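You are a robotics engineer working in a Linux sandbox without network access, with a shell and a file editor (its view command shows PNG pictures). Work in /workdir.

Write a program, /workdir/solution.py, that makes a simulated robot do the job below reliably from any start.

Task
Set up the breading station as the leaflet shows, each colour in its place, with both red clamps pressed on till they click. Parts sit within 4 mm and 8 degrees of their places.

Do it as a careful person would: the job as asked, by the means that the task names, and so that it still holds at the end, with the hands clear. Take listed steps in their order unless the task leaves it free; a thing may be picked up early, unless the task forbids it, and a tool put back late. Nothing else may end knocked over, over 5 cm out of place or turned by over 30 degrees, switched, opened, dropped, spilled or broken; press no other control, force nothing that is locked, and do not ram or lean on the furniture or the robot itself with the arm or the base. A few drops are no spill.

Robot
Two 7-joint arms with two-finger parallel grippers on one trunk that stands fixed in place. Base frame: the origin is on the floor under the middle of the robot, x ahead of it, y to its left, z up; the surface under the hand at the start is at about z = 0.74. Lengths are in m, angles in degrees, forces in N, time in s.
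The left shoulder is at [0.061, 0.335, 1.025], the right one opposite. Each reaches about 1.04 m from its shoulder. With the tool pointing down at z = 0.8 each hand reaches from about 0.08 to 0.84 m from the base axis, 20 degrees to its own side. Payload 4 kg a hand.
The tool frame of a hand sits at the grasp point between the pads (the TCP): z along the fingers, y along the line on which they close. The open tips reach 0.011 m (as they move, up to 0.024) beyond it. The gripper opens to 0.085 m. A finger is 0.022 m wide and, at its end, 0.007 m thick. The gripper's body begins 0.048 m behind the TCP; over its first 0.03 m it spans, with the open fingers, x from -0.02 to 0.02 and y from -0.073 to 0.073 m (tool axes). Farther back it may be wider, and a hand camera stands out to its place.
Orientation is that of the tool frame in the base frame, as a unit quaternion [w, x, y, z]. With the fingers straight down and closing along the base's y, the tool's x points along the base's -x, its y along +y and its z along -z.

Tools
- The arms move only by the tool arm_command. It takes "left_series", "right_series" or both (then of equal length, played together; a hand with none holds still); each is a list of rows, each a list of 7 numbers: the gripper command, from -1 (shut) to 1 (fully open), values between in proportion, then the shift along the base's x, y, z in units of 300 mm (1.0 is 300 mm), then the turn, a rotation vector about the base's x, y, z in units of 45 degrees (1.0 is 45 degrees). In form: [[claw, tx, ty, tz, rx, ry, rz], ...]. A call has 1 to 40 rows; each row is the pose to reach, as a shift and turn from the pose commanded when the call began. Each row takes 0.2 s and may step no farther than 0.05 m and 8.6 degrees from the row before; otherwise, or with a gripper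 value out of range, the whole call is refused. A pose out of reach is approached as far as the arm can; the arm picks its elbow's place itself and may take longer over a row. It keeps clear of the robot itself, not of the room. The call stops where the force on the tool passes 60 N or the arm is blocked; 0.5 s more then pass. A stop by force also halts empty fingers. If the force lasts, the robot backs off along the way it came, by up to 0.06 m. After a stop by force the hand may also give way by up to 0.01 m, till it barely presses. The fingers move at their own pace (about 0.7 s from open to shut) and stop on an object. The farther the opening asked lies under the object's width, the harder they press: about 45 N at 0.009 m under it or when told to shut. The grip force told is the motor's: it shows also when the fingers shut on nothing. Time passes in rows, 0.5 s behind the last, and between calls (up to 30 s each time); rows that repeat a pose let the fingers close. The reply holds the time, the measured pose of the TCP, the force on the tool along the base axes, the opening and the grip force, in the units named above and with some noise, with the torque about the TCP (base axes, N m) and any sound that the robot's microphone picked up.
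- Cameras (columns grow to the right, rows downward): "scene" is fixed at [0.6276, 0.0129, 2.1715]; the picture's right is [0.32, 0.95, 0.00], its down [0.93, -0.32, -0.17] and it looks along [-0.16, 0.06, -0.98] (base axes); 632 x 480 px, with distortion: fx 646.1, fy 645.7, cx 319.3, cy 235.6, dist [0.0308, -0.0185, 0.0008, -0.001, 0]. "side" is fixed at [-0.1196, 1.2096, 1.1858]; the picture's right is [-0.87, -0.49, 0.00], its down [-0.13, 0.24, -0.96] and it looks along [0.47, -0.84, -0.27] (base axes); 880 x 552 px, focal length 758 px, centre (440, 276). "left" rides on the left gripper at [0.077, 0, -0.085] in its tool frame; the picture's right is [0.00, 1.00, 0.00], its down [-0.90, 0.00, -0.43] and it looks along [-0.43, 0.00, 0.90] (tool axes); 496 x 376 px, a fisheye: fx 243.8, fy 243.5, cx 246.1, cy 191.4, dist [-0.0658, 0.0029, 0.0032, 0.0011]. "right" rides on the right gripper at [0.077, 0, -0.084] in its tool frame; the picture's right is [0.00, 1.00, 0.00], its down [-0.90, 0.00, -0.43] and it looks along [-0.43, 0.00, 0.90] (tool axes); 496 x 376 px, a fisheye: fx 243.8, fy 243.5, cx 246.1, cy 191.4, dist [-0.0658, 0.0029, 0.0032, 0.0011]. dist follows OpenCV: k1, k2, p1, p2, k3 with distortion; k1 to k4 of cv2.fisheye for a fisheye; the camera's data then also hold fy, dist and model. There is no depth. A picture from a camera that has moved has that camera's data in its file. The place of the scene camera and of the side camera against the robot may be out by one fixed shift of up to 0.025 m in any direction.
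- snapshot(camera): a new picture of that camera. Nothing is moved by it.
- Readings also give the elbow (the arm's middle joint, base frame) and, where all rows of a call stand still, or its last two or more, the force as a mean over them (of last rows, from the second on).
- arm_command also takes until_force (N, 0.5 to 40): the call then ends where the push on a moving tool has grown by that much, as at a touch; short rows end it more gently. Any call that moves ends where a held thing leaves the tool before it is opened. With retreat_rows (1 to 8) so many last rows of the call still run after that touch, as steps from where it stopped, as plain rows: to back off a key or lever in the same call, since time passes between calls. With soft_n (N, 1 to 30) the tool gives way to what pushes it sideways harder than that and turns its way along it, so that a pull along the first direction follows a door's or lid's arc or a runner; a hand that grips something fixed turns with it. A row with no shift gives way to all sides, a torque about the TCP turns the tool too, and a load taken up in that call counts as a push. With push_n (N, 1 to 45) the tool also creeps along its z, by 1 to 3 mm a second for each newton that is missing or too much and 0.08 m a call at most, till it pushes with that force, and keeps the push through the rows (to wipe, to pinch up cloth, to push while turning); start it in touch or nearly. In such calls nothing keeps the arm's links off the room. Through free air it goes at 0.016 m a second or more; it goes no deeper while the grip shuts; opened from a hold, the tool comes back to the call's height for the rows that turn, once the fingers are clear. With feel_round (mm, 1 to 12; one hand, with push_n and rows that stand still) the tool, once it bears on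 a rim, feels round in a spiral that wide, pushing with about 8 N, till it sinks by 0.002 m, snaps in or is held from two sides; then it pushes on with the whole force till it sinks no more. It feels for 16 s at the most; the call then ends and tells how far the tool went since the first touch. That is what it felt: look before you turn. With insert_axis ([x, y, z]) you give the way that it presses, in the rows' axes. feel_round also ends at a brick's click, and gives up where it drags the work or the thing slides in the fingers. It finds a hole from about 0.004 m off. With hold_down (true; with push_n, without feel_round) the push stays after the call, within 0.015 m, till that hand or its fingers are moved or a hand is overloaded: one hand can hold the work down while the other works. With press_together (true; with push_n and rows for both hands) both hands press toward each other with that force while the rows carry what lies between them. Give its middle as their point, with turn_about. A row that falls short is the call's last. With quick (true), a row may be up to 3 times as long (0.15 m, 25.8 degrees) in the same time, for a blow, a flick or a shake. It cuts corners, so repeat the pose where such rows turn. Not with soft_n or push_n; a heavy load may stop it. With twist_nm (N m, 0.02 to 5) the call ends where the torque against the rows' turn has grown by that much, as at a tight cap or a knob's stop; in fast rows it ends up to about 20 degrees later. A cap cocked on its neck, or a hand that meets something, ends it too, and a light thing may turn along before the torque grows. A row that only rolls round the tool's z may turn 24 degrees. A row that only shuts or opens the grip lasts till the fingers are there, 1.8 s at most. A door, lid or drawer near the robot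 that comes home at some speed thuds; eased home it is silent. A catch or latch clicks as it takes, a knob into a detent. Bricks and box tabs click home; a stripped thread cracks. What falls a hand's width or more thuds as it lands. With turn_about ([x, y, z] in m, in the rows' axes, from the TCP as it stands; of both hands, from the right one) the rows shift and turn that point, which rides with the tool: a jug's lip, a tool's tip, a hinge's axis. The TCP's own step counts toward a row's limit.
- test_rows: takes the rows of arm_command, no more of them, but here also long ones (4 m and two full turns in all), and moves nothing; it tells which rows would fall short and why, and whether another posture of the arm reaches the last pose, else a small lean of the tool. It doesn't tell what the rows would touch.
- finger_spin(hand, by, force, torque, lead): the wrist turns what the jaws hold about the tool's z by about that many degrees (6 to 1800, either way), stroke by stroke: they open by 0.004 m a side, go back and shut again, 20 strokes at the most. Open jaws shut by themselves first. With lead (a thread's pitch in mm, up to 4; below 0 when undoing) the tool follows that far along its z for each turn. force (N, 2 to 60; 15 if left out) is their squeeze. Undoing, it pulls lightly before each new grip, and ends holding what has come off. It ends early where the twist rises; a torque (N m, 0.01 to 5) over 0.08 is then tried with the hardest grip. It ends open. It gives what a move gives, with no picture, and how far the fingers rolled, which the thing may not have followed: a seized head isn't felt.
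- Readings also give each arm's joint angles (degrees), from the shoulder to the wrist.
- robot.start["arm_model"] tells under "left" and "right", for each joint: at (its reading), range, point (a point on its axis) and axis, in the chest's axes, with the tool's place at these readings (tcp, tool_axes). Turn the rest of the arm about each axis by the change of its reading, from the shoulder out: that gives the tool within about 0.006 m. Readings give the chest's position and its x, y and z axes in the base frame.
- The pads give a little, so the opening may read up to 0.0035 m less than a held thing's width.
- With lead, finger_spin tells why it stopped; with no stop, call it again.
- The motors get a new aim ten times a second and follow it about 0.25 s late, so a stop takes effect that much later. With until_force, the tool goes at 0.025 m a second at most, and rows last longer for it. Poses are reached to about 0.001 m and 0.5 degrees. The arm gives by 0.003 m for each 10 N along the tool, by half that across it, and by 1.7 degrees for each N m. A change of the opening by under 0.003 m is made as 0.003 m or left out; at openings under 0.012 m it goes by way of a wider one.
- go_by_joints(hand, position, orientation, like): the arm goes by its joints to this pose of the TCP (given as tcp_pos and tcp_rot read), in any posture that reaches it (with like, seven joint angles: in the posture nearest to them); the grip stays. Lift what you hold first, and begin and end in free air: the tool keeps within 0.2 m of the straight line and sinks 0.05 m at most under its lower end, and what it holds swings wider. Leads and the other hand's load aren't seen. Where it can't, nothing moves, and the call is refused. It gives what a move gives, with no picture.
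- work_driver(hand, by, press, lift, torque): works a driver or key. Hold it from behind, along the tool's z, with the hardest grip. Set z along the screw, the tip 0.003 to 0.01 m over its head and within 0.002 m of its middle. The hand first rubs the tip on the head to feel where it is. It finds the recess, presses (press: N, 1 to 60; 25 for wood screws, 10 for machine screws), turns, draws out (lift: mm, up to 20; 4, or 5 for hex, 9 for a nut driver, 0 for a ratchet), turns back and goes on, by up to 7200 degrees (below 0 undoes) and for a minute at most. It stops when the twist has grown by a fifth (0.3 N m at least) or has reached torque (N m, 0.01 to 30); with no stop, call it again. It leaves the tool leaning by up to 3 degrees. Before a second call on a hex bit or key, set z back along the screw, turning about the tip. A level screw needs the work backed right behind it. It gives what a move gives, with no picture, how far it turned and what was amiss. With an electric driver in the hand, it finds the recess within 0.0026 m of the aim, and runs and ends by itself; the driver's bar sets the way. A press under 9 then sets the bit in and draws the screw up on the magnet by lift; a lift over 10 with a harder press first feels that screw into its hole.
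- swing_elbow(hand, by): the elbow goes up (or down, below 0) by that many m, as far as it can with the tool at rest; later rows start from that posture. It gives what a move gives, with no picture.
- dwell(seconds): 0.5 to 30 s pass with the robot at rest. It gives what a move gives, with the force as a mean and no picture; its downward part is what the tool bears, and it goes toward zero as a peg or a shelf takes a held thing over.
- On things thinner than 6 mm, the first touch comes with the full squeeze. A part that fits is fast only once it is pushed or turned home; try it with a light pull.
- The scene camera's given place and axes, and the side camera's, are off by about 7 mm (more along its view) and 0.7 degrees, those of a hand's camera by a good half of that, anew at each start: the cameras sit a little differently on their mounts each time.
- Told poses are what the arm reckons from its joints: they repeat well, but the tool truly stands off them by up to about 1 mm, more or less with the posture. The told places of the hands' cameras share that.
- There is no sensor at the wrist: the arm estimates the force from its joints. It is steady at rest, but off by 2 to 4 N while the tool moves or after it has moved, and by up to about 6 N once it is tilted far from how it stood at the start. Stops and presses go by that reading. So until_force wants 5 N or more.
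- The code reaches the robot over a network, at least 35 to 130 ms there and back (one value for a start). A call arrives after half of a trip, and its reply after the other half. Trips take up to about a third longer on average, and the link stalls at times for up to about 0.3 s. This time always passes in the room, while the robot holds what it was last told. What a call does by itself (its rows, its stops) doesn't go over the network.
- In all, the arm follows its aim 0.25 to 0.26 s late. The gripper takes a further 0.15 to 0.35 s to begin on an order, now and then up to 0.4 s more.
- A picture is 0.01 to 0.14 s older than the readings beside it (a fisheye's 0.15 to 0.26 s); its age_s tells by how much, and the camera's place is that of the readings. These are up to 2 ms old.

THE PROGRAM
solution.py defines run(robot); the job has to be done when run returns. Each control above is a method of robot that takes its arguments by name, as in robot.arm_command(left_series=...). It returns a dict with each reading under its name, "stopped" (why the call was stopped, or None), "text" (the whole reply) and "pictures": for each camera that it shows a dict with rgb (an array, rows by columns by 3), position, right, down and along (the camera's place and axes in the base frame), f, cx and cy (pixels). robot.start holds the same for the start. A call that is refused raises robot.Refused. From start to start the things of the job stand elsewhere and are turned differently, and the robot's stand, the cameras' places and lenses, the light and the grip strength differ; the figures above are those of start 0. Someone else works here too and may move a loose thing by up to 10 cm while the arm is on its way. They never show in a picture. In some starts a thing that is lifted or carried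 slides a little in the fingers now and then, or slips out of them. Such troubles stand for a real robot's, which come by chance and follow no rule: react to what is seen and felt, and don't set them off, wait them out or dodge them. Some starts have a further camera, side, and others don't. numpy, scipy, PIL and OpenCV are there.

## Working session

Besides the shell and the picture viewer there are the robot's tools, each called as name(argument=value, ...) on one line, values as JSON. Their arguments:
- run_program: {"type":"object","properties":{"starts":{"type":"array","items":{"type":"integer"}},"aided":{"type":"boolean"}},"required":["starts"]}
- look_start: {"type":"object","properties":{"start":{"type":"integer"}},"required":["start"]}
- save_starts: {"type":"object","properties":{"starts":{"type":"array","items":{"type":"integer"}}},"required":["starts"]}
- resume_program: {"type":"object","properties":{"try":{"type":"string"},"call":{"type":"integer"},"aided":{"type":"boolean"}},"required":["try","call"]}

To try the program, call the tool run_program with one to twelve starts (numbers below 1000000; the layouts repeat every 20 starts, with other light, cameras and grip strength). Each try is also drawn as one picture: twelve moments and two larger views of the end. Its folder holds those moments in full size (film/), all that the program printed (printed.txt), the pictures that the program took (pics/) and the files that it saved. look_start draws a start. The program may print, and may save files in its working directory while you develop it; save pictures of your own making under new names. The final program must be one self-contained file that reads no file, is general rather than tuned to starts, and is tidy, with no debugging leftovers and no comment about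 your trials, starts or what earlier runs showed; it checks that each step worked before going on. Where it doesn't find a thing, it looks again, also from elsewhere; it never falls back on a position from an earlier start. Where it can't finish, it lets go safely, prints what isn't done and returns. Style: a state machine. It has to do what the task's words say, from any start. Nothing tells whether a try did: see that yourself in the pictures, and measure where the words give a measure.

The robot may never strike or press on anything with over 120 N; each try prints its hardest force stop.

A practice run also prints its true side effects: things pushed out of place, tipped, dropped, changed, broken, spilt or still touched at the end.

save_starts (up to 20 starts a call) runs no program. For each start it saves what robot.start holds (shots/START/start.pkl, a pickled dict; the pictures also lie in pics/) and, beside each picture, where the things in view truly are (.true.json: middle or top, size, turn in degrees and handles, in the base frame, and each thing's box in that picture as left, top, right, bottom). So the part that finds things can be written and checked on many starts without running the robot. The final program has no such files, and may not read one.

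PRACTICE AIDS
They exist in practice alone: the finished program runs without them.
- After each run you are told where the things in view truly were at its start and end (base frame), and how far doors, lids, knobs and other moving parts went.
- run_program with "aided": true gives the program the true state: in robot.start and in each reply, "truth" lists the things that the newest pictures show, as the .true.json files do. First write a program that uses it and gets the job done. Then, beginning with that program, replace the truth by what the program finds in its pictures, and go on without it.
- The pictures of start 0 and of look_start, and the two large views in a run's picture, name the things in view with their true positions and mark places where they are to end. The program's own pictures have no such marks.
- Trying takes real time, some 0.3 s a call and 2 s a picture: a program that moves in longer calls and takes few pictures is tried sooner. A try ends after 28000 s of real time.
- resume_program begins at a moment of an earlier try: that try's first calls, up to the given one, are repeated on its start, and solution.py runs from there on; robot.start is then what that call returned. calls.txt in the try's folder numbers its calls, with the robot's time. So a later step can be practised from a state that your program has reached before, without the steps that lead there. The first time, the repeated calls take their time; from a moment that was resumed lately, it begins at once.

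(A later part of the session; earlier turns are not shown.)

```bash
cd /workdir; cat src/b_shapes.py
```

```text
# ------------------------------------------------------------------------------ the parts' shapes

def oblong(half_x, half_y, step, corner=2.0, at=(0, 0)):
    """Points along a rectangle, its corners left out, with their outward directions."""
    xs, ys = (np.linspace(-h + corner, h - corner, int(2 * (h - corner) / step) + 2)
              if h > corner + 1 else [0] for h in (half_x, half_y))
    rows = [(x, s * half_y, 0, s) for s in (-1, 1) for x in xs]
    rows += [(s * half_x, y, s, 0) for s in (-1, 1) for y in ys]
    return np.array(rows, float) + (*at, 0, 0)


def circle(radius, count, at=(0, 0)):
    angle = np.arange(count) * 2 * np.pi / count
    out = np.c_[np.cos(angle), np.sin(angle)]
    return np.c_[out * radius + at, out]


def line(y, half_x, out, step):
    return np.array([(x, y, 0, out) for x in np.arange(-half_x, half_x + 1, step)], float)


class Shape:
    """What a thing looks like and how much room it takes. It is built up in mm.

    An edge sample has a place, a direction and the normals of the two faces that meet there.
    It shows where it is an outline, and, if it is a crease, also where both faces are seen.
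    """

    def __init__(self, solids, spin=180, faces=(Z,)):
        self.solids = solids
        self.faces = faces        # those of its directions that may point up when it lies level
        self.spin = spin          # the least turn about z after which it looks alike; 0 if round
        self.hiders = []          # those of its own solids that may cover its edges
        self.samples = []
        self.spots = []

    def edge(self, at, along, one, other, paint, crease=False, sense=0, fine=False):
        """sense is 1 where the inside is known to be the brighter side, -1 the darker."""
        self.samples.append((np.array(at) * MM, along, one, other, paint, crease, sense, fine))

    def rim(self, ring, z, paint, face=Z, inward=False, **kind):
        for x, y, *out in ring:
            side = np.array([*out, 0]) * (-1 if inward else 1)
            self.edge((x, y, z), np.cross(Z, side), face, side, paint, **kind)

    def band(self, ring, z, paint, above):
        """A change of colour round a body, with the paint above it or below."""
        for x, y, *out in ring:
            side, off = np.array([*out, 0]), Z * (-0.01 if above else 0.01)
            self.edge((x, y, z), np.cross(Z, side), side + off, side + off, paint, crease=True)

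    def round_wall(self, radius, heights, paint):
        for z, angle in itertools.product(heights, range(0, 360, 15)):
            one, out, other = (turn(Z, angle + a)[:3, 0] for a in (-7.5, 0, 7.5))
            self.edge(out * radius + Z * z, Z, one, other, paint)

    def corners(self, half_x, half_y, heights, paint):
        for z, sx, sy in itertools.product(heights, (-1, 1), (-1, 1)):
            self.edge((sx * half_x, sy * half_y, z), Z, sx * X, sy * Y, paint)

    def colour(self, xs, ys, zs, paint, weight=1.0):
        """Spots that look like the paint; with a weight below zero, spots that don't."""
        spots = list(itertools.product(xs, ys, zs))
        self.spots += [(np.array(spot) * MM, paint, weight / len(spots)) for spot in spots]

    def halo(self, ring, z, paint, weight=0.5):
        for x, y, *_ in ring:
            self.colour([x], [y], [z], paint, -weight / len(ring))

    def done(self):
        (self.at, self.along, self.one, self.other, self.paint, self.crease, self.sense,
         self.fine) = (np.array(column) for column in zip(*self.samples))
        self.points = surface_points(self.solids)
        self.core = surface_points(moved(np.eye(4), self.solids, -2 * MM), 5 * MM)
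        self.middle = (self.points.min(0) + self.points.max(0)) / 2
        return self

    def resting(self, up):
        """The pose in which it rests on the plane z = 0 with that direction of its own upward."""
        axis = np.cross(up, Z) + 1e-9 * X
        pose = turn(unit(axis * 1e9), np.degrees(np.arccos(up[2]))) @ shift(*-self.middle)
        return shift(z=-carry(pose, self.points)[:, 2].min()) @ pose

    def rests(self, level):
        """The ways in which it may come to lie: level ones, or those in which it leans on a thing."""
        ups = [unit(np.array(face, float)) for face in self.faces]
        if not level:
            ups = [turn(up, about)[:3, :3] @ turn(unit(np.cross(up, X if up[2] else Z)), tilt)[:3, :3] @ up
                   for up in ups for tilt, step in ((15, 60), (30, 45), (48, 45))
                   for about in range(0, 360, step if self.spin else 180)]
        return [self.resting(up) for up in ups]


BAYS = (-124, 0, 124)
BAY_Y, SLOT_Y, HOLE_Y = -37, 48, 87
POSTS, SHAKER_HOLES, SPOON_HOLES, BLOCK_HOLES = (-62, 62), (-150, -75, 0), (85, 155), (-27, 27)
WALNUT = np.array([1.264, 1.0, 0.84])   # the base's colour, as shares of red, green and blue
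FLOOR, DECK, SLOT_RAIL, HOLE_RAIL, SHOULDER, PIN = 20, 30, 40, 44, 60, 73
SLAB = box((-190, 190), (-112, 112), (0, FLOOR - 1))    # the part of the base below all its openings


def base_shape():
    """x runs to the right as the leaflet draws the base, y toward the row of holes."""
    posts = [box((x - 7, x + 7), (BAY_Y - 7, BAY_Y + 7), (DECK, SHOULDER)) for x in POSTS]
    posts += [box((x - 4, x + 4), (BAY_Y - 4, BAY_Y + 4), (SHOULDER, PIN)) for x in POSTS]
    rails = [box((-190, 190), (37.5, 59), (0, SLOT_RAIL - 0.5)),
             box((-190, 190), (59.5, 112), (0, HOLE_RAIL - 0.5))]
    shape = Shape([box((-190, 190), (-112, 37), (0, DECK))] + rails + posts, spin=360)
    shape.hiders = rails + posts
    opening = dict(paint="any", inward=True, crease=True, sense=1)
    for x in BAYS:
        shape.rim(oblong(49.15, 61.7, 9, 4, (x, BAY_Y)), DECK, **opening)
        shape.rim(oblong(40.9, 3.1, 6, 3, (x, SLOT_Y)), SLOT_RAIL + 0.2, **opening)
    for x in SHAKER_HOLES:
        shape.rim(circle(19.9, 24, (x, HOLE_Y)), HOLE_RAIL + 0.2, **opening)
    for x in SPOON_HOLES:
        shape.rim(circle(6.9, 14, (x, HOLE_Y)), HOLE_RAIL + 0.2, **opening)
    outline = oblong(190.2, 112.6, 12, 4)
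    shape.rim(outline[outline[:, 1] < 25], DECK, "walnut", crease=True)
    shape.rim(outline[outline[:, 1] > 62], HOLE_RAIL + 0.2, "walnut", crease=True)
    shape.rim(line(37, 180, -1, 15), SLOT_RAIL + 0.2, "any", crease=True, sense=1, fine=True)
    for x in POSTS:
        shape.rim(circle(7.4, 12, (x, BAY_Y)), SHOULDER - 0.6, "any", crease=True, sense=1)
    shape.colour(range(-170, 171, 68), (-95, -20, 65), [DECK], "walnut")
    shape.halo(oblong(205, 128, 90), DECK, "walnut")
    return shape.done()


def pan_shape(paint):
    walls = [box((s * 46, s * 50), (-62, 62), (0, 40)) for s in (-1, 1)]
    walls += [box((-50, 50), (s * 58.5, s * 62.5), (0, 40)) for s in (-1, 1)]
    shape = Shape(walls + [box((-46, 46), (-58, 58), (0, 4))])
    shape.rim(oblong(50, 62.6, 7, 11), 39.8, paint, crease=True)
    shape.rim(oblong(47.3, 59.9, 7, 11), 39.8, "any", inward=True, crease=True, sense=1, fine=True)
    shape.rim(oblong(46.6, 59.5, 12, 14), 6, paint, face=-Z, fine=True)
    shape.colour((-38, 0, 38), (-50, -17, 17, 50), [30], paint)
    shape.halo(oblong(57, 70, 35), 40, paint)
    return shape.done()


def grid_shape():
    knob = box((-7, 7), (-7, 7), (9, 46))
    shape = Shape([box((-40, 40), (-52, 52), (0, 9.5)), knob])
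    shape.hiders = [knob]
    shape.rim(oblong(39.6, 51.8, 5, 3), 9.5, "light", crease=True)
    for x, y in itertools.product(range(-32, 33, 8), range(-44, 45, 8)):
        if abs(x) == 32 or abs(y) == 44 or (x + y + 4) % 32 == 0 and np.hypot(x, y) > 20:
            shape.rim(circle(1.95, 4, (x, y)), 9.7, "any", inward=True, crease=True, sense=1,
                      fine=True)
    shape.rim(circle(6.5, 12), 45, "black", sense=-1)
    shape.round_wall(7, (14, 22, 30, 38), "black")
    shape.colour((-28, 0, 28), (-40, -20, 20, 40), [9], "dotted", 0.6)
    shape.colour([0], [0], (20, 32, 42), "black", 0.4)
    shape.halo(oblong(46, 58, 25), 9, "dotted")
    return shape.done()


def clamp_shape():
    shape = Shape([box((-20, 20), (-13, 13), (0, 19))], faces=(Z, Y, X))
    shape.rim(oblong(19.6, 12.9, 3.5, 3), 18.7, "red")
    shape.rim(oblong(19.4, 12.4, 3.5, 3), 0.2, "red", face=-Z)
    shape.corners(19.6, 12.6, (4, 9.5, 15), "red")
    shape.colour((-15, -5, 5, 15), (-8, 0, 8), (5, 14), "red")
    shape.halo(oblong(25, 18, 12), 14, "red")
    return shape.done()


def sign_shape(paint):
    shape = Shape([box((-40, 40), (-2.5, 2.5), (0, 82))], faces=(Y,))
    ends = np.array([(s * 39.8, y, s, 0) for s in (-1, 1) for y in np.linspace(-1, 1, 6)])
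    shape.rim(np.r_[line(-2.4, 36, -1, 6), line(2.4, 36, 1, 6), ends], 81.8, paint, crease=True)
    shape.rim(np.r_[line(-2.4, 36, -1, 9), line(2.4, 36, 1, 9), ends], 0.2, paint, face=-Z)
    shape.corners(39.8, 2.4, range(4, 81, 6), paint)
    shape.colour((-35, -12, 12, 35), [0], (25, 45, 80), paint)
    shape.halo(oblong(50, 16, 12), 80, paint, 0.7)
    return shape.done()


def shaker_shape(paint):
    shape = Shape([box((-18.5, 18.5), (-12, 12), (0, 86)), box((-12, 12), (-18.5, 18.5), (0, 86))],
                  spin=0, faces=(Y,))
    shape.rim(circle(18.2, 32), 85.2, paint)
    shape.rim(circle(18.5, 32), 0.8, "any", face=-Z, fine=True)
    shape.round_wall(18.3, (73, 77, 81), paint)
    shape.round_wall(19, (35, 42, 49, 56), paint)
    shape.round_wall(18.8, (6, 15, 24), "any")
    for z, radius, above in ((71.5, 18.2, True), (60, 19, False), (30.4, 19, True)):
        shape.band(circle(radius, 32), z, paint, above)
    shape.colour((-10, 10), (-10, 10), (74, 84), paint)
    shape.halo(circle(25, 10), 85, paint)
    return shape.done()


def spoon_shape(paint, radius, length):
    """It stands on its handle's end; the bowl opens toward -y."""
    bowl = length - radius
    shape = Shape([box((-6, 6), (-6, 6), (0, bowl - radius)),
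                   box((-radius, radius), (0, radius / 2), (bowl - radius, length)),
                   box((-0.8 * radius, 0.8 * radius), (0, radius),
                       (bowl - 0.8 * radius, bowl + 0.8 * radius))], spin=360, faces=(Y, -Y))
    core = 0.68 * radius
    shape.hiders = [box((-core, core), (0, core), (bowl - core, bowl + core))]
    shape.round_wall(6, range(4, 76, 5), paint)
    shape.rim(circle(5.7, 12), 0.5, paint, face=-Z)
    shape.rim(circle(5.7, 12), 77.5, paint)
    for angle in range(-70, 251, 10):
        out = turn(Y, -angle)[:3, 0]
        shape.edge(out * radius + Z * bowl, np.cross(Y, out), -Y, out, "any", crease=True)
    shape.dome = (Z * bowl * MM, radius * MM)
    shape.colour([0], [0], range(24, 76, 8), paint, 0.8)
    shape.colour((-0.4 * radius, 0.4 * radius), [0.4 * radius],
                 (bowl - 0.4 * radius, bowl + 0.4 * radius), "steel", 0.2)
    return shape.done()


def block_shape():
    """The wooden block in which the spoons stand at first."""
    shape = Shape([box((-44, 44), (-14, 14), (0, 20))])
    shape.rim(oblong(43.5, 14, 5, 3), 20, "any", crease=True)
    for x in BLOCK_HOLES:
        shape.rim(circle(7, 14, (x, 0)), 20, "any", inward=True, crease=True, sense=1)
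    shape.colour((-40, -12, 0, 12, 40), (-8, 8), [20], "beech")
    shape.halo(oblong(50, 20, 25), 20, "beech")
    return shape.done()


def tray_shape():
    rims = [box((s * 174, s * 180), (-115, 115), (0, 12)) for s in (-1, 1)]
    rims += [box((-180, 180), (s * 109, s * 115), (0, 12)) for s in (-1, 1)]
    shape = Shape(rims + [box((-180, 180), (-115, 115), (0, 4))])
    shape.rim(oblong(180, 115, 8, 16), 12, "steel", crease=True)
    shape.colour(range(-165, 166, 55), (-100, 0, 100), [4], "steel")
    shape.halo(oblong(192, 127, 60), 0, "steel", 1.0)
    return shape.done()


BASE, BLOCK, TRAY = base_shape(), block_shape(), tray_shape()
```

```bash
cd /workdir; cat src/c_vision.py
```

```text
# --------------------------------------------------------------------------------------- vision

def finger_reach(opening):
    """How far the finger tips stand beyond the TCP; they swing forward as they shut."""
    return np.sqrt(0.05715 ** 2 - (opening / 2 - 0.0049) ** 2) - 0.0325


def link(start, end, radius, half_width):
    """A box round a link of a finger, whose ends are given as (y, z) in mm."""
    y, z = np.subtract(end, start)
    middle = shift(0, *np.add(start, end) / 2 * MM) @ turn(X, np.degrees(np.arctan2(z, y)))
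    return middle, np.array([half_width, np.hypot(y, z) / 2 + radius * 0.6, radius]) * MM


def finger_boxes(opening):
    y, z = opening / 2 / MM, finger_reach(opening) / MM
    crank = np.arctan2(z + 33, y - 5.7) - np.radians(56.6)
    elbow = (30.6 + 31.7 * np.cos(crank), -83.5 + 31.7 * np.sin(crank))
    finger = [box((-11, 11), (y, y + 7), (z - 38, z)),
              link((y + 5, z - 8), (y + 25, z - 49), 5, 9),
              link((y + 7.5, z - 44.5), (y + 25.5, z - 51), 6, 13.5),
              link((y + 7.5, z - 44.5), (13.2, -77.5), 6, 19.5),
              link((y + 25.5, z - 51), elbow, 6, 13.5),
              link(elbow, (30.6, -83.5), 7, 13.5)]
    return finger + moved(turn(Z, 180), finger)


HAND_BODY = [box((-40, 40), (-40, 40), (-130, -84)), box((-30, 30), (-36, 36), (-84, -64)),
             box((-56, -20), (-18, 18), (-110, -67)), box((60, 100), (-17, 17), (-108, -68))]
WRIST_BODY = [box((30, 96), (-50, 50), (-160, -126)), box((-48, 48), (-48, 48), (-360, -130))]


def paint_maps(rgb):
    """For each paint, how much each pixel looks like it, from 0 to 1."""
    hue, sat, val = cv2.split(cv2.cvtColor(np.clip(rgb / 255, 0, 1), cv2.COLOR_RGB2HSV))
    val = val / np.percentile(val[20:220, 90:400], 80)

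    def tint(middle, width, least):
        return (ramp(abs(wrap(hue - middle)), width * 1.3, width * 0.8)
                * ramp(sat, least - 0.07, least + 0.07) * ramp(val, 0.12, 0.22))

    patch = np.ones((7, 7), np.uint8)
    pits = cv2.blur(cv2.morphologyEx(val, cv2.MORPH_BLACKHAT, patch), (9, 9))
    pale = ramp(sat, 0.36, 0.2)
    return dict(
        any=np.full_like(hue, 0.5), blue=tint(217, 20, 0.27), yellow=tint(49, 12, 0.53),
        red=tint(0, 13, 0.38), purple=tint(293, 28, 0.2), green=tint(110, 35, 0.33),
        orange=tint(23, 8, 0.64), beech=tint(33, 12, 0.26) * ramp(val, 0.5, 0.7),
        walnut=tint(20, 18, 0.14) * ramp(val, 0.88, 0.72), steel=pale,
        light=pale * ramp(val, 0.45, 0.65), white=ramp(sat, 0.45, 0.15) * ramp(val, 0.45, 0.9),
        black=ramp(sat, 0.42, 0.24) * ramp(val, 0.66, 0.48),
        dotted=ramp(pits, 0.025, 0.07) * ramp(cv2.blur(sat, (5, 5)), 0.2, 0.12)
        * ramp(cv2.blur(val, (9, 9)), 0.4, 0.55))


def sample(image, pixels):
    pixels = pixels.astype(np.float32)
    return cv2.remap(image, pixels[..., 0], pixels[..., 1], cv2.INTER_LINEAR)


class View:
    """A hand camera's picture. `mount` corrects the told pose of the camera, in its own axes,
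    and `balance` its colour cast."""

    def __init__(self, picture, tool, opening, mount, balance):
        self.image = cv2.GaussianBlur(picture["rgb"].astype(np.float32), (0, 0), 0.6)
        self.focal = np.array([picture["f"], picture["fy"]])
        self.centre = np.array([picture["cx"], picture["cy"]])
        self.bend = np.array(picture["dist"])[:4]
        self.told = shift(*picture["position"])
        self.told[:3, :3] = Rotation.from_matrix(
            np.c_[picture["right"], picture["down"], picture["along"]]).as_matrix()
        self.tool = tool
        self.fingers = moved(tool, finger_boxes(opening), 1.5 * MM) + moved(tool, HAND_BODY[:2], 4 * MM)
        self.mount = mount
        self.paints = paint_maps(self.image * np.float32(balance))

    @property
    def camera(self):
        return self.told @ self.mount

    def project(self, points, camera=None):
        local = carry(inverse(self.camera if camera is None else camera), points)
        off = np.hypot(local[..., 0], local[..., 1]) + 1e-12
        angle = np.arctan2(off, local[..., 2])
        spread = angle * np.polyval([*self.bend[::-1], 1], angle ** 2)
        return local[..., :2] * (spread / off)[..., None] * self.focal + self.centre

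    def sees(self, points, covers=()):
        """Which points are in the picture, with neither the fingers nor a cover before them."""
        pixels = self.project(points)
        inside = ((pixels > 4) & (pixels < np.array(self.image.shape[1::-1]) - 5)).all(1)
        inside &= norm(pixels - self.centre, axis=1) < 0.96 * self.focal[0]
        hiders = Boxes(self.fingers + list(covers))
        inside[inside] = ~hiders.hide(self.camera[:3, 3], points[inside])
        return inside


@dataclass
class Edges:
    """A shape's edges in one view: where they are on the shape, and where the picture has them."""
    at: np.ndarray
    found: np.ndarray
    across: np.ndarray
    offset: np.ndarray
    hit: np.ndarray


def visible_edges(shape, eye, fine):
    """The samples that show from an eye in the shape's frame, with their outward directions."""
    rays = unit(eye - shape.at)
    one, other = (shape.one * rays).sum(1), (shape.other * rays).sum(1)
    outline = one * other < 0
    crease = shape.crease & (np.minimum(one, other) > 0)
    printed = (shape.one == shape.other).all(1)
    keep = (outline | crease & ~(printed & (one < 0.25))) & (fine | ~shape.fine)
    out = np.where(outline[:, None], shape.one + shape.other, shape.other - shape.one)
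    out[printed] = Z * np.sign(shape.one[printed, 2:])
    sense = np.where(outline | printed, shape.sense, shape.one[:, 2] > 0.5)
    paint = np.where(outline | printed, shape.paint, "any")
    columns = [column[keep] for column in (shape.at, shape.along, out, sense, paint)]
    if hasattr(shape, "dome"):
        middle, radius = shape.dome
        ray = unit(eye - middle)
        start = unit(np.cross(ray, (0.3, 0.5, 0.8)))
        out = np.array([turn(ray, angle)[:3, :3] @ start for angle in range(0, 360, 10)])
        out = out[out[:, 1] > 0.1]
        dome = (middle + radius * out, np.cross(ray, out), out, np.zeros(len(out)),
                np.full(len(out), "any"))
        columns = [np.concatenate(pair) for pair in zip(columns, dome)]
    return columns


def find_edges(shape, pose, view, reach, covers):
    """Looks for each visible edge within `reach` pixels of where the pose puts it."""
    eye = carry(inverse(pose), view.camera[:3, 3])
    columns = visible_edges(shape, eye, fine=reach < 3.5)
    seen = view.sees(carry(pose, columns[0]), covers)
    seen &= ~Boxes(shape.hiders).hide(eye, columns[0], slack=4 * MM)
    if not seen.any():
        return None
    at, along, out, sense, paint = (column[seen] for column in columns)
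    pixels, ahead, beside = view.project(carry(pose, [at, at + along * 1e-4, at + out * 1e-4]))
    along = unit(ahead - pixels)
    across = along[:, ::-1] * (1, -1)
    across *= np.where(((beside - pixels) * across).sum(1) < 0, -1, 1)[:, None]
    steps = np.arange(-reach - 3, reach + 3.1, 0.5)
    lines = pixels[:, None] + steps[:, None] * across[:, None]
    profile = sum(sample(view.image, lines + k * along[:, None]) for k in (-1, 0, 1)) / 3
    slope = profile[:, 6:-4] - profile[:, 4:-6]
    strength = norm(slope, axis=2) * (sense[:, None] * slope.sum(2) <= 0)
    like = np.zeros(lines.shape[:2])
    for name in set(paint):
        like[paint == name] = sample(view.paints[name], lines[paint == name])
    before, level, after = strength[:, :-2], strength[:, 1:-1], strength[:, 2:]
    inside, outside, steps = like[:, 2:-10], like[:, 10:-2], steps[6:-6]
    merit = (np.sqrt(level) * (level > before) * (level >= after) * (level > 4)
             * (0.25 + inside) * (1.25 - outside) * np.exp(-0.5 * (steps / reach) ** 2))
    best = np.arange(len(at)), merit.argmax(1)
    curve = (before + after - 2 * level)[best] - 1e-9
    offset = steps[best[1]] + 0.25 * (before - after)[best] / curve
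    hit = merit[best] > 0
    offset = np.where(hit, offset, 0)
    return Edges(at, pixels + offset[:, None] * across, across, offset, hit)


def nudge(step):
    """A small move: a shift in mm, then a rotation vector in degrees."""
    return shift(*(step[:3] * MM)) @ turn(step[3:], 1)


@dataclass
class Fit:
    pose: np.ndarray
    support: float      # the share of the visible edges that the pictures bear out
    count: int          # how many edge samples were visible
    colour: float = 0.0
    views: int = 1

    @property
    def merit(self):
        shown = min(1, self.count / (12 + 18 * self.views))
        return self.support * np.sqrt(ramp(self.colour, 0, 0.6)) * shown


def refine(shape, guess, views, play, reaches=(4, 3, 2, 1.5), covers=(), axes=None,
           start=None, mount=False):
    """Fits a shape to its edges in the views.

    `play` tells how far it may be off the guess: three shifts in mm and three turns in degrees,
    about `axes` (by default the robot's, through its middle). The fit begins at the pose `start`,
    if given. A common bias of the edges is fitted along, and with `mount` the camera's mount.
    """
    if axes is None:
        axes = shift(*carry(guess, shape.middle))
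    local = inverse(axes) @ guess
    spread = np.array([*play, 0.3] + [4, 4, 4, 0.5, 0.5, 0.5] * mount)
    state = np.zeros(len(spread))
    if start is not None:
        move = inverse(axes) @ start @ inverse(local)
        state[:6] = *move[:3, 3] / MM, *turn_between(np.eye(4), move)
    first_mount = views[0].mount.copy()

    def misses(values, matches):
        pose = axes @ nudge(values[:6]) @ local
        correction = first_mount @ nudge(values[7:]) if mount else None
        return values[6] + np.concatenate([
            ((view.project(carry(pose, edges.at), view.told @ correction if mount else None)
              - edges.found) * edges.across).sum(1)[edges.hit] for view, edges in matches])

    for reach in (*reaches, None):
        pose = axes @ nudge(state[:6]) @ local
        if mount:
            views[0].mount[:] = first_mount @ nudge(state[7:])
        matches = [(view, find_edges(shape, pose, view, reach or 2.5, covers)) for view in views]
        matches = [(view, edges) for view, edges in matches if edges]
        if not any(edges.hit.any() for _, edges in matches):
            return Fit(pose, 0.0, 0)
        if reach is None:
            break
        share = np.concatenate([np.full(edges.hit.sum(), min(1, 60 / len(edges.at)))
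                                for _, edges in matches])
        miss = misses(state, matches)
        slopes = np.stack([(misses(state + step, matches) - miss) / 0.01
                           for step in 0.01 * np.eye(len(state))], 1)
        step = np.zeros(len(state))
        for scale in np.array([0.8, 0.5, 0.3, 0.3]) * reach:
            weight = share / (0.4 * reach) ** 2 / (1 + ((miss + slopes @ step) / scale) ** 2) ** 2
            step = -np.linalg.solve(slopes.T * weight @ slopes + np.diag(spread ** -2),
                                    slopes.T * weight @ miss + state / spread ** 2)
        state += step
    close = np.concatenate([edges.hit * ramp(abs(edges.offset - state[6]), 1.5, 0.5)
                            for _, edges in matches])
    return Fit(pose, close.mean(), len(close), colour_match(shape, pose, views, covers), len(views))


def fit_near(shape, guess, views, plays, covers, axes=None, hint=None):
    """Keeps close to the guess, and takes a wider play only where that is borne out clearly better."""
    if axes is None:
        axes = shift(*carry(guess, shape.middle))
    best = refine(shape, guess, views, plays[0], covers=covers, axes=axes)
    for play, enough in zip(plays[1:], (0.88, 0.7)):
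        if best.support > enough:
            break
        starts = [axes @ nudge(sign * 1.4 * size * axis) @ inverse(axes) @ guess
                  for size, axis in zip(play, np.eye(6)) for sign in (1, -1) if size >= 5]
        freed = refine(shape, guess, views, play, (6, 4, 3, 2, 1.5), covers, axes)
        for start in [hint] * (hint is not None) + starts:
            if freed.support < 0.9:
                other = refine(shape, guess, views, play, (6, 4, 3, 2, 1.5), covers, axes, start)
                freed = max(freed, other, key=lambda fit: fit.merit)
        gain = freed.support * freed.count - best.support * best.count
        if freed.support > best.support + 0.1 and gain > max(6, 0.05 * best.count):
            best = freed
    return best


def colour_match(shape, pose, views, covers):
    """How well the spots that show have their paints, from 0 to 1."""
    spots = [spot for spot in shape.spots if spot[2] > 0]
    points = carry(pose, [at for at, _, _ in spots])
    body = Boxes(moved(pose, shape.solids))
    total, count = 0.025, 0.05
    for view in views:
        pixels = np.round(view.project(points)).astype(int)
        shown = view.sees(points, covers) & ~body.hide(view.camera[:3, 3], points, wholly=True)
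        for (_, paint, weight), (u, v) in itertools.compress(zip(spots, pixels), shown):
            total, count = total + weight * view.paints[paint][v, u], count + weight
    return total / count


class Overhead:
    """Views redrawn as seen from straight above, on level planes, for a search over all poses."""

    CELL = 2.5 * MM

    def __init__(self, views, middle, radius):
        self.views = views
        self.cells = 4 * int(np.ceil(radius / self.CELL / 2))
        self.origin = np.array(middle[:2]) - (self.cells - 1) / 2 * self.CELL
        self.cache = {}

    def warps(self, z):
        """For each view, the pixels of the plane at half a cell's pitch, and the cells it sees."""
        if z not in self.cache:
            xs, ys = self.origin[:, None] + (4 * np.arange(self.cells // 4) + 1.5) * self.CELL
            points = np.stack(np.meshgrid(xs, ys, [z]), -1)[:, :, 0]
            self.cache[z] = []
            for view in self.views:
                seen = view.sees(points.reshape(-1, 3)).reshape(points.shape[:2])
                seen = seen * unit(view.camera[:3, 3] - points)[..., 2] ** 2
                self.cache[z].append([cv2.resize(image.astype(np.float32), None, fx=scale, fy=scale)
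                                      for image, scale in ((view.project(points), 8), (seen, 4))])
        return self.cache[z]

    def layer(self, z, name):
        """The mean over the views of a paint, or of the edges' doubled direction, at a height."""
        if (z, name) not in self.cache:
            total, count = 0, 0.05
            for view, (pixels, seen) in zip(self.views, self.warps(z)):
                if name == "edges":
                    image = sample(view.image, pixels)
                    gx, gy = cv2.Sobel(image, -1, 1, 0) / 8, cv2.Sobel(image, -1, 0, 1) / 8
                    xx, xy, yy = (cv2.pyrDown((a * b) @ np.ones(3, np.float32))
                                  for a, b in ((gx, gx), (gx, gy), (gy, gy)))
                    values = (xx - yy + 2j * xy) / (xx + yy + 60)
                else:
                    values = cv2.pyrDown(sample(view.paints[name], pixels))
                total, count = total + values * seen, count + seen
            self.cache[z, name] = total / count
        return self.cache[z, name]

    @staticmethod
    def template(shape, rest):
        """Terms (point, layer, weight) that add up to how well the shape fits, seen from above."""
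        eye = carry(inverse(rest), (0.001, 0.002, 10))
        at, along, *_ = visible_edges(shape, eye, fine=False)
        at, along = carry(rest, at), along @ rest[:3, :3].T
        level = np.flatnonzero((abs(along[:, 2]) < 0.8) & (at[:, 2] > 2 * MM))
        level = level[np.linspace(0, len(level) - 1, min(len(level), 90)).astype(int)]
        terms = [(at[i], "edges", -complex(*unit(along[i, :2])) ** 2 / len(level)) for i in level]
        return terms + [(carry(rest, at), paint, weight) for at, paint, weight in shape.spots]

    def search(self, shape, rest, floor, count):
        """The likeliest poses of a shape that rests on a floor in the given way, with their scores."""
        terms = self.template(shape, rest)
        span = max(np.hypot(*at[:2]) for at, _, _ in terms)
        spin = shape.spin if lean(rest) < 1 else 360
        headings = np.arange(0, spin or 1, np.clip(0.3 / span, 2, 15))
        pad, size = int(span / self.CELL) + 2, self.cells
        best, which = np.full((size, size), -9, np.float32), np.zeros((size, size))
        keys = [(round((floor + at[2]) / 0.004) * 0.004, name) for at, name, _ in terms]
        layers = {key: [np.pad(half(self.layer(*key)), pad).astype(np.float32)
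                        for half in (np.real, np.imag)] for key in set(keys)}
        for angle in headings:
            score = np.zeros((size, size), np.float32)
            spun = cmath.rect(1, np.radians(angle))
            for (at, name, weight), key in zip(terms, keys):
                place = complex(*at[:2]) * spun / self.CELL
                row, column = pad + round(place.imag), pad + round(place.real)
                factor = weight * spun ** 2 if name == "edges" else complex(weight)
                for layer, share in zip(layers[key], (factor.real, factor.imag)):
                    if share:
                        cv2.scaleAdd(layer[row:row + size, column:column + size], share, score, score)
            which[score > best] = angle
            best = np.maximum(best, score)
        rows, columns = np.nonzero(best >= cv2.dilate(best, np.ones((5, 5), np.uint8)))
        order = np.argsort(-best[rows, columns])[:count]
        return [(best[r, c], shift(*(self.origin + np.array([c, r]) * self.CELL), floor)
                 @ turn(Z, which[r, c]) @ rest) for r, c in zip(rows[order], columns[order])]
```

```bash
cd /workdir; cat src/f_bench.py src/g_plan.py
```

```text
# ----------------------------------------------------------------------- what is known of the bench

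GOOD_FIT, FOUND_FIT, SURE_FIT = 0.55, 0.68, 0.76    # to confirm a pose, take a new one, look no more
FLOORS = (3, 14, 24, 33, 44, 60)                    # heights in mm on which a part may come to lie
NEAR, STRAIGHT = 3.3 * MM, 6.5                      # how well a part has to sit in its place


def standing(pose, within=10):
    return abs(pose[2, 3] - TRAY_FLOOR) < 3 * MM and lean(pose) < within


def levelled(shape, pose, floor):
    """The pose set upright on a floor, with the shape's middle where it was."""
    middle = carry(pose, shape.middle)
    return shift(*middle[:2], floor) @ turn(Z, heading(pose)) @ shift(*-shape.middle[:2])


def variations(shape, pose):
    """Poses round a fitted one, from which a better fit may be reached."""
    pivot = shift(z=shape.middle[2])
    turns = [turn(Z, angle) @ turn(X, -3) for angle in range(0, 360, 30) if shape.spin == 360]
    if not standing(pose):
        turns += [turn(axis, angle) for axis in (X, Y, Z) for angle in (-14, 14)]
    return [pose @ pivot @ change @ inverse(pivot) for change in turns]


@dataclass
class Goal:
    holder: Thing       # what the part is to stand in or on
    place: np.ndarray   # in the holder's frame
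    mouth: float        # how far above that place it enters its opening; 0 if there is none
    detour: float = 0.0     # what it costs that this is only a stop on the way

    @property
    def pose(self):
        return self.holder.pose @ self.place


class Bench:
    def __init__(self):
        self.table = Thing("table", None, np.eye(4))
        self.base, self.block = Thing("base", BASE), Thing("spoon block", BLOCK)
        self.trays = []
        self.parts = station_parts()

    # The room that things take

    def loose(self):
        return [part for part in self.parts if not part.placed]

    def part_solids(self, without=None):
        return [solid for part in self.parts if part is not without for solid in part.solids()]

    def covers(self, base=None):
        """What spoils the edges of the base, where it is or at another pose: the parts on it, with
        the rims of the openings that they fill, and the others."""
        step = np.eye(4) if base is None or self.base.pose is None else base @ inverse(self.base.pose)
        return [solid for part in self.parts
                for solid in (moved(step, part.solids(), 4 * MM) if part.placed else part.solids())]

    def solids(self, without=None):
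        stands = [solid for part in self.parts for solid in part.stand]
        return self.base.solids() + self.block.solids() + stands + self.part_solids(without)

    def leaflet(self):
        """The room behind the base, where the leaflet leans."""
        x, y = self.base.pose[:2, 3]
        return moved(shift(x + 0.2, y, TABLE) @ turn(Y, 20), [box((0, 200), (-220, 220), (0, 320))])

    def obstacles(self, without=None, wary=False):
        """All that is known. Trays not found may be anywhere, and so may parts if it is wary."""
        unknown = 0 if len(self.trays) == 2 else 12
        if wary and any(part.pose is None for part in self.parts):
            unknown = 135
        room = moved(shift(z=TABLE), [box((150, 1200), (-1200, 1200), (-50, unknown))])
        if self.base.pose is not None:
            room += self.solids(without) + self.leaflet()
        return Boxes(room + [solid for tray in self.trays for solid in tray.solids()])

    def neighbours(self, part, distance, pose=None):
        """The other parts that come so near to a part, at its own pose or another."""
        body = Boxes(moved(part.pose if pose is None else pose, part.shape.solids, distance))
        return [other for other in self.parts if other is not part and other.pose is not None
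                and body.contain(carry(other.pose, other.shape.points)).any()]

    # The base and the other holders

    def find_base(self, view, middle):
        """Looks for the base, with the parts that it carries, and tells whether it is there."""
        overhead = Overhead([view], middle, 0.36)
        guesses = [pose for _, pose in overhead.search(BASE, np.eye(4), TABLE, 4)]
        guesses += [self.base.pose] * (self.base.pose is not None)
        for pan in (part for part in self.parts[:3] if part.placed):
            guesses += [pose @ turn(Z, angle) @ inverse(pan.seat) for angle in (0, 180) for _, pose
                        in overhead.search(pan.shape, np.eye(4), TABLE + FLOOR * MM, 1)]
        fit = max((refine(BASE, pose, [view], (20, 20, 8, 1, 1, 5), (8, 6, 4, 3, 2), self.covers(pose))
                   for pose in guesses), key=lambda fit: fit.support * min(fit.count, 100))
        if self.base.pose is None:
            found, (distance, angle) = fit.support > FOUND_FIT and fit.count > 100, (np.inf, 0)
        else:
            found, (distance, angle) = fit.support > FOUND_FIT and fit.count > 45, gap(fit.pose, self.base.pose)
        if found and (distance > 4 * MM or angle > 2):
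            self.move(self.base, levelled(BASE, fit.pose, TABLE))
        return found

    def calibrate(self, views):
        """Fits the camera's mount and the base together, and tells whether that worked."""
        fit = refine(BASE, self.base.pose, views, (10, 10, 2, 0.1, 0.1, 3),
                     (12, 9, 6, 4, 3, 2, 1.5, 1.5, 1.5), self.part_solids(), mount=True)
        if fit.support > 0.75:
            self.move(self.base, fit.pose)
        else:
            views[0].mount[:] = np.eye(4)
        return fit.support > 0.75

    def colour_balance(self, views):
        """The gains that give the base its true colour in a camera's pictures."""
        lines = ((-106, DECK), (31, DECK), (-70, FLOOR), (-37, FLOOR), (0, FLOOR), (63, HOLE_RAIL))
        points = carry(self.base.pose, MM * np.array([(x, *at) for x in range(-170, 171, 10) for at in lines]))
        colours = [sample(view.image, view.project(points)[None])[0][view.sees(points)] for view in views]
        gains = WALNUT / np.median(np.concatenate(colours), axis=0)
        return gains / gains[1]

    def move(self, holder, pose):
        for part in self.parts:
            if part.placed and holder is self.base:
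                part.pose = pose @ inverse(holder.pose) @ part.pose
        holder.pose = pose

    def track_holder(self, holder, views):
        """Follows the base or the block by new views, and tells whether they leave it in no doubt."""
        guess = levelled(holder.shape, holder.pose, TABLE if holder is self.base else TRAY_FLOOR)
        plays = (1, 1, 0.5, 0.1, 0.1, 0.2), (5, 5, 1, 0.5, 0.5, 2)
        fit = fit_near(holder.shape, guess, views, plays, self.covers())
        if fit.support > FOUND_FIT and fit.count > 35:
            self.move(holder, fit.pose)
        return fit.support > 0.45 or fit.count < 35

    def find_holder(self, shape, floor, overhead):
        return max((refine(shape, pose, overhead.views, (10, 10, 0.3, 0.2, 0.2, 3), (6, 4, 3, 2),
                           self.base.solids() + self.part_solids())
                    for _, pose in overhead.search(shape, np.eye(4), floor, 4)),
                   key=lambda fit: fit.merit)

    # Finding the parts

    def areas(self, part):
        """The middles of the areas in which to look for a part, the likeliest first."""
        base = self.base.pose[:2, 3]
        hints = [part.last] + [other.pose for other in self.loose() if other.step == part.step]
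        hint = next((pose[:2, 3] for pose in hints if pose is not None), base)
        beside = [(0.48, base[1] + y) for y in (0.35, -0.35)]
        if len(self.trays) == 2:
            beside = [tray.pose[:2, 3] for tray in self.trays]
        around = [hint + 0.17 * np.array(way) for way in ((-1, 0), (0, 1), (0, -1), (1, 0))]
        areas = [hint, *sorted([base, *beside], key=lambda middle: norm(middle - hint)), *around]
        return np.clip(areas, (0.33, -0.62), (0.66, 0.62))

    def identify(self, overhead):
        """Brings what is known of the standing things in an area up to date."""
        views = overhead.views
        for part in self.loose():
            if part.pose is not None:
                fit = refine(part.shape, part.pose, views, (2, 2, 1, 1, 1, 3), covers=self.solids(part))
                if fit.count > 25 * len(views) and fit.merit < 0.4:
                    part.lose()
        guesses = {part: overhead.search(part.shape, np.eye(4), TRAY_FLOOR, 40)
                   for part in self.loose() if part.merit < SURE_FIT}
        for part in 2 * list(guesses):
            if part.merit < SURE_FIT:
                self.try_poses(part, guesses[part], views, 10, (10, 10, 3, 3, 3, 20), (4, 3, 2, 1.5))
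        tray = self.find_holder(TRAY, TABLE, overhead)
        if tray.merit > 0.6:
            self.trays = [other for other in self.trays if gap(other.pose, tray.pose)[0] > 0.22]
            self.trays.append(Thing("tray", TRAY, tray.pose))
        block = self.find_holder(BLOCK, TRAY_FLOOR, overhead)
        if block.merit > FOUND_FIT:
            self.block.pose = block.pose

    def hunt(self, part, overhead):
        """Looks for a part that may lie in any way and on anything."""
        for level in (True, False):
            if part.merit < SURE_FIT:
                guesses = [guess for rest in part.shape.rests(level) for floor in FLOORS
                           for guess in overhead.search(part.shape, rest, TABLE + floor * MM, 3)]
                guesses.sort(key=lambda guess: -guess[0])
                self.try_poses(part, guesses, overhead.views, 20, (10, 10, 10, 15, 15, 20),
                               (7, 5, 4, 3, 2, 1.5))

    def try_poses(self, part, guesses, views, count, play, reaches):
        """Fits the first of the guesses that have room, and takes the best if it is good enough."""
        shape, covers, middle = part.shape, self.solids(part), shift(*part.shape.middle)
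        others = Boxes(self.part_solids(part) + self.leaflet() + moved(self.base.pose, [SLAB]))
        ground = self.obstacles(part)

        def overlap(pose):
            return others.contain(carry(pose, shape.core)).mean()

        def worth(fit):
            doubted = any(gap(fit.pose @ middle, pose @ middle)[0] < 4 * MM for pose in part.doubted)
            return min(fit.merit, FOUND_FIT) if doubted else fit.merit

        def best(poses, reaches):
            fits = [refine(shape, pose, views, play, reaches,
                           covers + moved(pose, part.rack) * bool(standing(pose))) for pose in poses]
            return max((fit for fit in fits if overlap(fit.pose) < 0.02
                        and ground.clearance(carry(fit.pose, shape.points)) < 6 * MM),
                       key=worth, default=Fit(np.eye(4), 0, 0))

        fit = best(itertools.islice((pose for _, pose in guesses if overlap(pose) < 0.15), count), reaches)
        while fit.merit > 0.2:
            other = best(variations(shape, fit.pose), (10, 7, 5, 3, 2, 1.5))
            if worth(other) < worth(fit) + 0.01:
                break
            fit = other
        if worth(fit) > max(GOOD_FIT if part.setbacks else FOUND_FIT, part.merit):
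            part.pose, part.merit = fit.pose, worth(fit)
            if standing(fit.pose):
                part.stand = moved(fit.pose, part.rack)

    def track(self, part, views):
        """Follows a part at rest, and tells whether the views and the newest of them bear it out."""
        shape, covers = part.shape, self.solids(part)
        guess, plays = part.pose, ((3, 3, 2, 3, 3, 5), (6, 6, 6, 10, 10, 15))
        if standing(guess, within=2):
            guess = levelled(shape, guess, TRAY_FLOOR)
            plays = (3, 3, 0.4, 0.7, 0.7, 5), (6, 6, 3, 3, 3, 15)
        fit = fit_near(shape, guess, views, plays, covers)
        newest = refine(shape, fit.pose, views[-1:], [0.5] * 6, (2,), covers)
        if fit.merit < GOOD_FIT or newest.count > 15 and newest.support < 0.5:
            part.doubted.append(part.pose)
            return False
        part.pose = fit.pose
        return True

    def find_at(self, part, pose, views):
        """Looks for a part where it was put, and tells whether it is about there."""
        covers, pivot = self.solids(part), shift(*carry(pose, Z * part.mouth / 2))
        plays = (0.6, 0.6, 0.5, 1, 1, 3), (0.6, 0.6, 0.5, 5, 5, 5)
        fit = fit_near(part.shape, pose, views, plays, covers, pivot)
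        if fit.support < FOUND_FIT - 0.06:
            fit = fit_near(part.shape, fit.pose, views, (plays[0], (5, 5, 5, 4, 4, 8)), covers)
        found = fit.support > 0.45 and fit.colour > 0.2
        if found:
            part.pose = fit.pose
        return found

    # The parts' places

    def seats(self, part):
        """The places in the base that are open to a part; parts that are alike share theirs."""
        return [Goal(self.base, twin.seat @ turn(Z, angle), part.mouth)
                for twin in self.loose() if twin.shape is part.shape
                for angle in range(0, 360, part.shape.spin or 90)]

    def check_seat(self, part):
        """Notes whether a part sits in an open place of its kind, and if so makes that its own."""
        part.placed = False
        middle = shift(*part.shape.middle)
        for goal in self.seats(part):
            distance, angle = gap(part.pose @ middle, goal.pose @ middle)
            if (distance < NEAR and (angle if part.shape.spin else lean(part.pose)) < STRAIGHT
                    and part.snapped == part.snaps):
                owner = min(self.parts, key=lambda other: gap(other.seat, goal.place)[0])
                owner.seat, part.seat, part.placed = part.seat, goal.place, True
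                break
        return part.placed

    def stops(self, part, due):
        """Places where a part can be set down: out of the way, or to be taken with a better grasp."""
        goals = self.tray_stops(part)
        if part.shape.spin == 360:
            holes = [(self.base, part.seat, part.mouth)] * due
            if self.block.pose is not None:
                holes += [(self.block, spot(x, 0, 0), 20 * MM) for x in BLOCK_HOLES]
            goals += [Goal(holder, place @ turn(Z, angle), mouth, 2.5)
                      for holder, place, mouth in holes for angle in range(0, 360, 15)]
        for goal in goals:
            goal.detour += self.hindrance(part, goal.pose)
        better = self.hindrance(part, part.pose) - 0.5
        return [goal for goal in goals
                if gap(goal.pose, part.pose)[0] > 0.02 or self.hindrance(part, goal.pose) < better]

    def hindrance(self, part, pose):
        """How much a part at a pose would be in the way of low ones that are due before it."""
        points = carry(pose, part.shape.points)[:, :2]
        low = [other.pose[:2, 3] for other in self.loose()
               if other.step < part.step and other.pose is not None and other.shape.middle[2] < 0.03]
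        return sum(5 * ramp(norm(points - place, axis=1).min(), 0.06, 0.03) for place in low)

    def tray_stops(self, part):
        """Free places on the trays; a part that needs a rack to stand is laid down."""
        shape, others, goals = part.shape, Boxes(self.solids(part)), []
        rests = [turn(Z, angle) @ shape.resting(up) for angle in range(0, 360, 45)
                 for up in ((Y, -Y) if part.rack else (Z,))]
        for tray, x, y, rest in itertools.product(self.trays, range(-135, 136, 45), (-50, 0, 50), rests):
            goal = Goal(tray, spot(x, y, 4) @ rest, 0, 6 if part.rack else 3)
            on_tray = (abs(carry(goal.place, shape.points)[:, :2]) < (0.168, 0.103)).all()
            handy = -0.8 < goal.pose[0, 2] < 0.1
            if on_tray and handy and gap(goal.pose, part.pose)[0] > 0.06:
                room = others.clearance(carry(goal.pose, shape.points))
                goal.detour += ramp(room, 0.03, 0.01)
                goals += [goal] * bool(room > 0.01)
        return goals
# ------------------------------------------------------------------------------------- planning

HOVER = 0.07    # how far back from a grasp the hand stops to look


@functools.lru_cache
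def hand_points(opening):
    return np.concatenate([surface_points(finger_boxes(opening) + HAND_BODY),
                           surface_points(WRIST_BODY, 0.02)])


def effort(hand, tool):
    """How awkward it is for a hand to take or leave a part at this pose of the tool."""
    if lean(tool @ DOWN) > 92:
        return np.inf
    return (lean(tool @ DOWN) / 40) ** 2 + hand.strain(tool, shift(z=0.07) @ tool, tool @ shift(z=-HOVER))


def crowding(obstacles, tool, grasp):
    """How tight it is for a hand that comes to a pose along its axis and leaves it upward."""
    open_, shut = hand_points(grasp.opening), hand_points(grasp.width)
    stations = [(tool @ shift(z=-back), open_) for back in (0, 0.02, 0.04, HOVER)]
    stations += [(shift(z=up) @ tool, shut) for up in (0, 0.025, 0.05)]
    stations += [(shift(z=0.03) @ tool @ shift(z=-HOVER), open_)]
    least = np.inf
    for pose, points in stations:
        least = np.minimum(least, obstacles.clearances(carry(pose, points)))
        if least.min() < 0.8 * MM:
            return np.inf
    return 1.5 * norm(ramp(least, 8 * MM, 1 * MM) ** 2)


@dataclass
class Plan:
    part: Part
    hand: Hand
    grasp: Grasp
    goal: Goal


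class Planner:
    """Keeps the cheapest of the plans that it has been asked to consider."""

    def __init__(self, bench, hands, at_work):
        self.bench, self.hands, self.at_work = bench, hands, at_work
        self.best, self.cost = None, np.inf

    def next_plan(self, due):
        """A plan for one of the parts that are due, or else for one that is in their way."""
        bench = self.bench
        touching = {part: bench.neighbours(part, 4 * MM) for part in due}
        due = [part for part in due
               if not any(other.placed and other.step > part.step for other in touching[part])]
        ready = [part for part in due if self.can_seat(part)]
        loads = {part: [other for other in touching[part] if not (other.placed or standing(other.pose))]
                 for part in ready}
        choices = ([part for part in ready if not loads[part]], sum(loads.values(), []), ready,
                   [other for part in ready for other in bench.neighbours(part, 0.04)],
                   [other for part in due if part not in ready for goal in bench.seats(part)
                    for other in bench.neighbours(part, 0.03, goal.pose)])
        for parts in choices:
            parts = [part for part in dict.fromkeys(parts) if not part.placed]
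            for part in parts:
                if part in ready:
                    self.consider(part, bench.seats(part))
            for part in parts:
                if self.cost > 4:
                    self.consider(part, bench.stops(part, part in ready))
            if self.best:
                return self.best

    def vacant(self, part, goals):
        others = Boxes([solid for other in self.bench.loose() if other is not part
                        for solid in other.solids()])
        return [goal for goal in goals if others.clearance(carry(goal.pose, part.shape.points)) > 0]

    def can_seat(self, part):
        """Whether a hand could put a part in its place, if it had any grasp that it liked."""
        obstacles = self.bench.obstacles(part)
        puts = [(goal.pose @ grasp.pose, grasp)
                for goal in self.vacant(part, self.bench.seats(part)) for grasp in part.grasps]
        return any(min(effort(hand, put) for hand in self.hands) < np.inf
                   and crowding(obstacles, put, grasp) < np.inf
                   for put, grasp in sorted(puts, key=lambda entry: lean(entry[0] @ DOWN)))

    def consider(self, part, goals):
        """Tries all ways for either hand to take a part to one of the goals."""
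        goals = self.vacant(part, goals)
        obstacles = self.bench.obstacles(part)
        least = min((goal.detour for goal in goals), default=np.inf)
        takes = sorted(((grasp, part.pose @ grasp.pose) for grasp in part.grasps),
                       key=lambda entry: entry[0].cost + (lean(entry[1] @ DOWN) / 40) ** 2)
        for (grasp, take), hand in itertools.product(takes, self.hands):
            cost = grasp.cost + 0.2 * (hand is not self.at_work)
            if least + cost + (lean(take @ DOWN) / 40) ** 2 >= self.cost or (hand, grasp) in part.barred:
                continue
            cost += effort(hand, take)
            if least + cost < self.cost:
                cost += crowding(obstacles, take, grasp)
            if least + cost < self.cost:
                self.consider_goals(Plan(part, hand, grasp, None), cost, goals, obstacles)

    def consider_goals(self, plan, cost, goals, obstacles):
        hand, grasp = plan.hand, plan.grasp
        roll = hand.roll_at(plan.part.pose @ grasp.pose)
        puts = [goal.pose @ grasp.pose for goal in goals]
        costs = [cost + goal.detour + effort(hand, put) + abs(hand.roll_at(put) - roll) / 400
                 for goal, put in zip(goals, puts)]
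        for index in np.argsort(costs)[:24]:
            if costs[index] < self.cost:
                total = costs[index] + crowding(obstacles, puts[index], grasp)
                if total < self.cost:
                    self.best, self.cost = Plan(plan.part, hand, grasp, goals[index]), total
```

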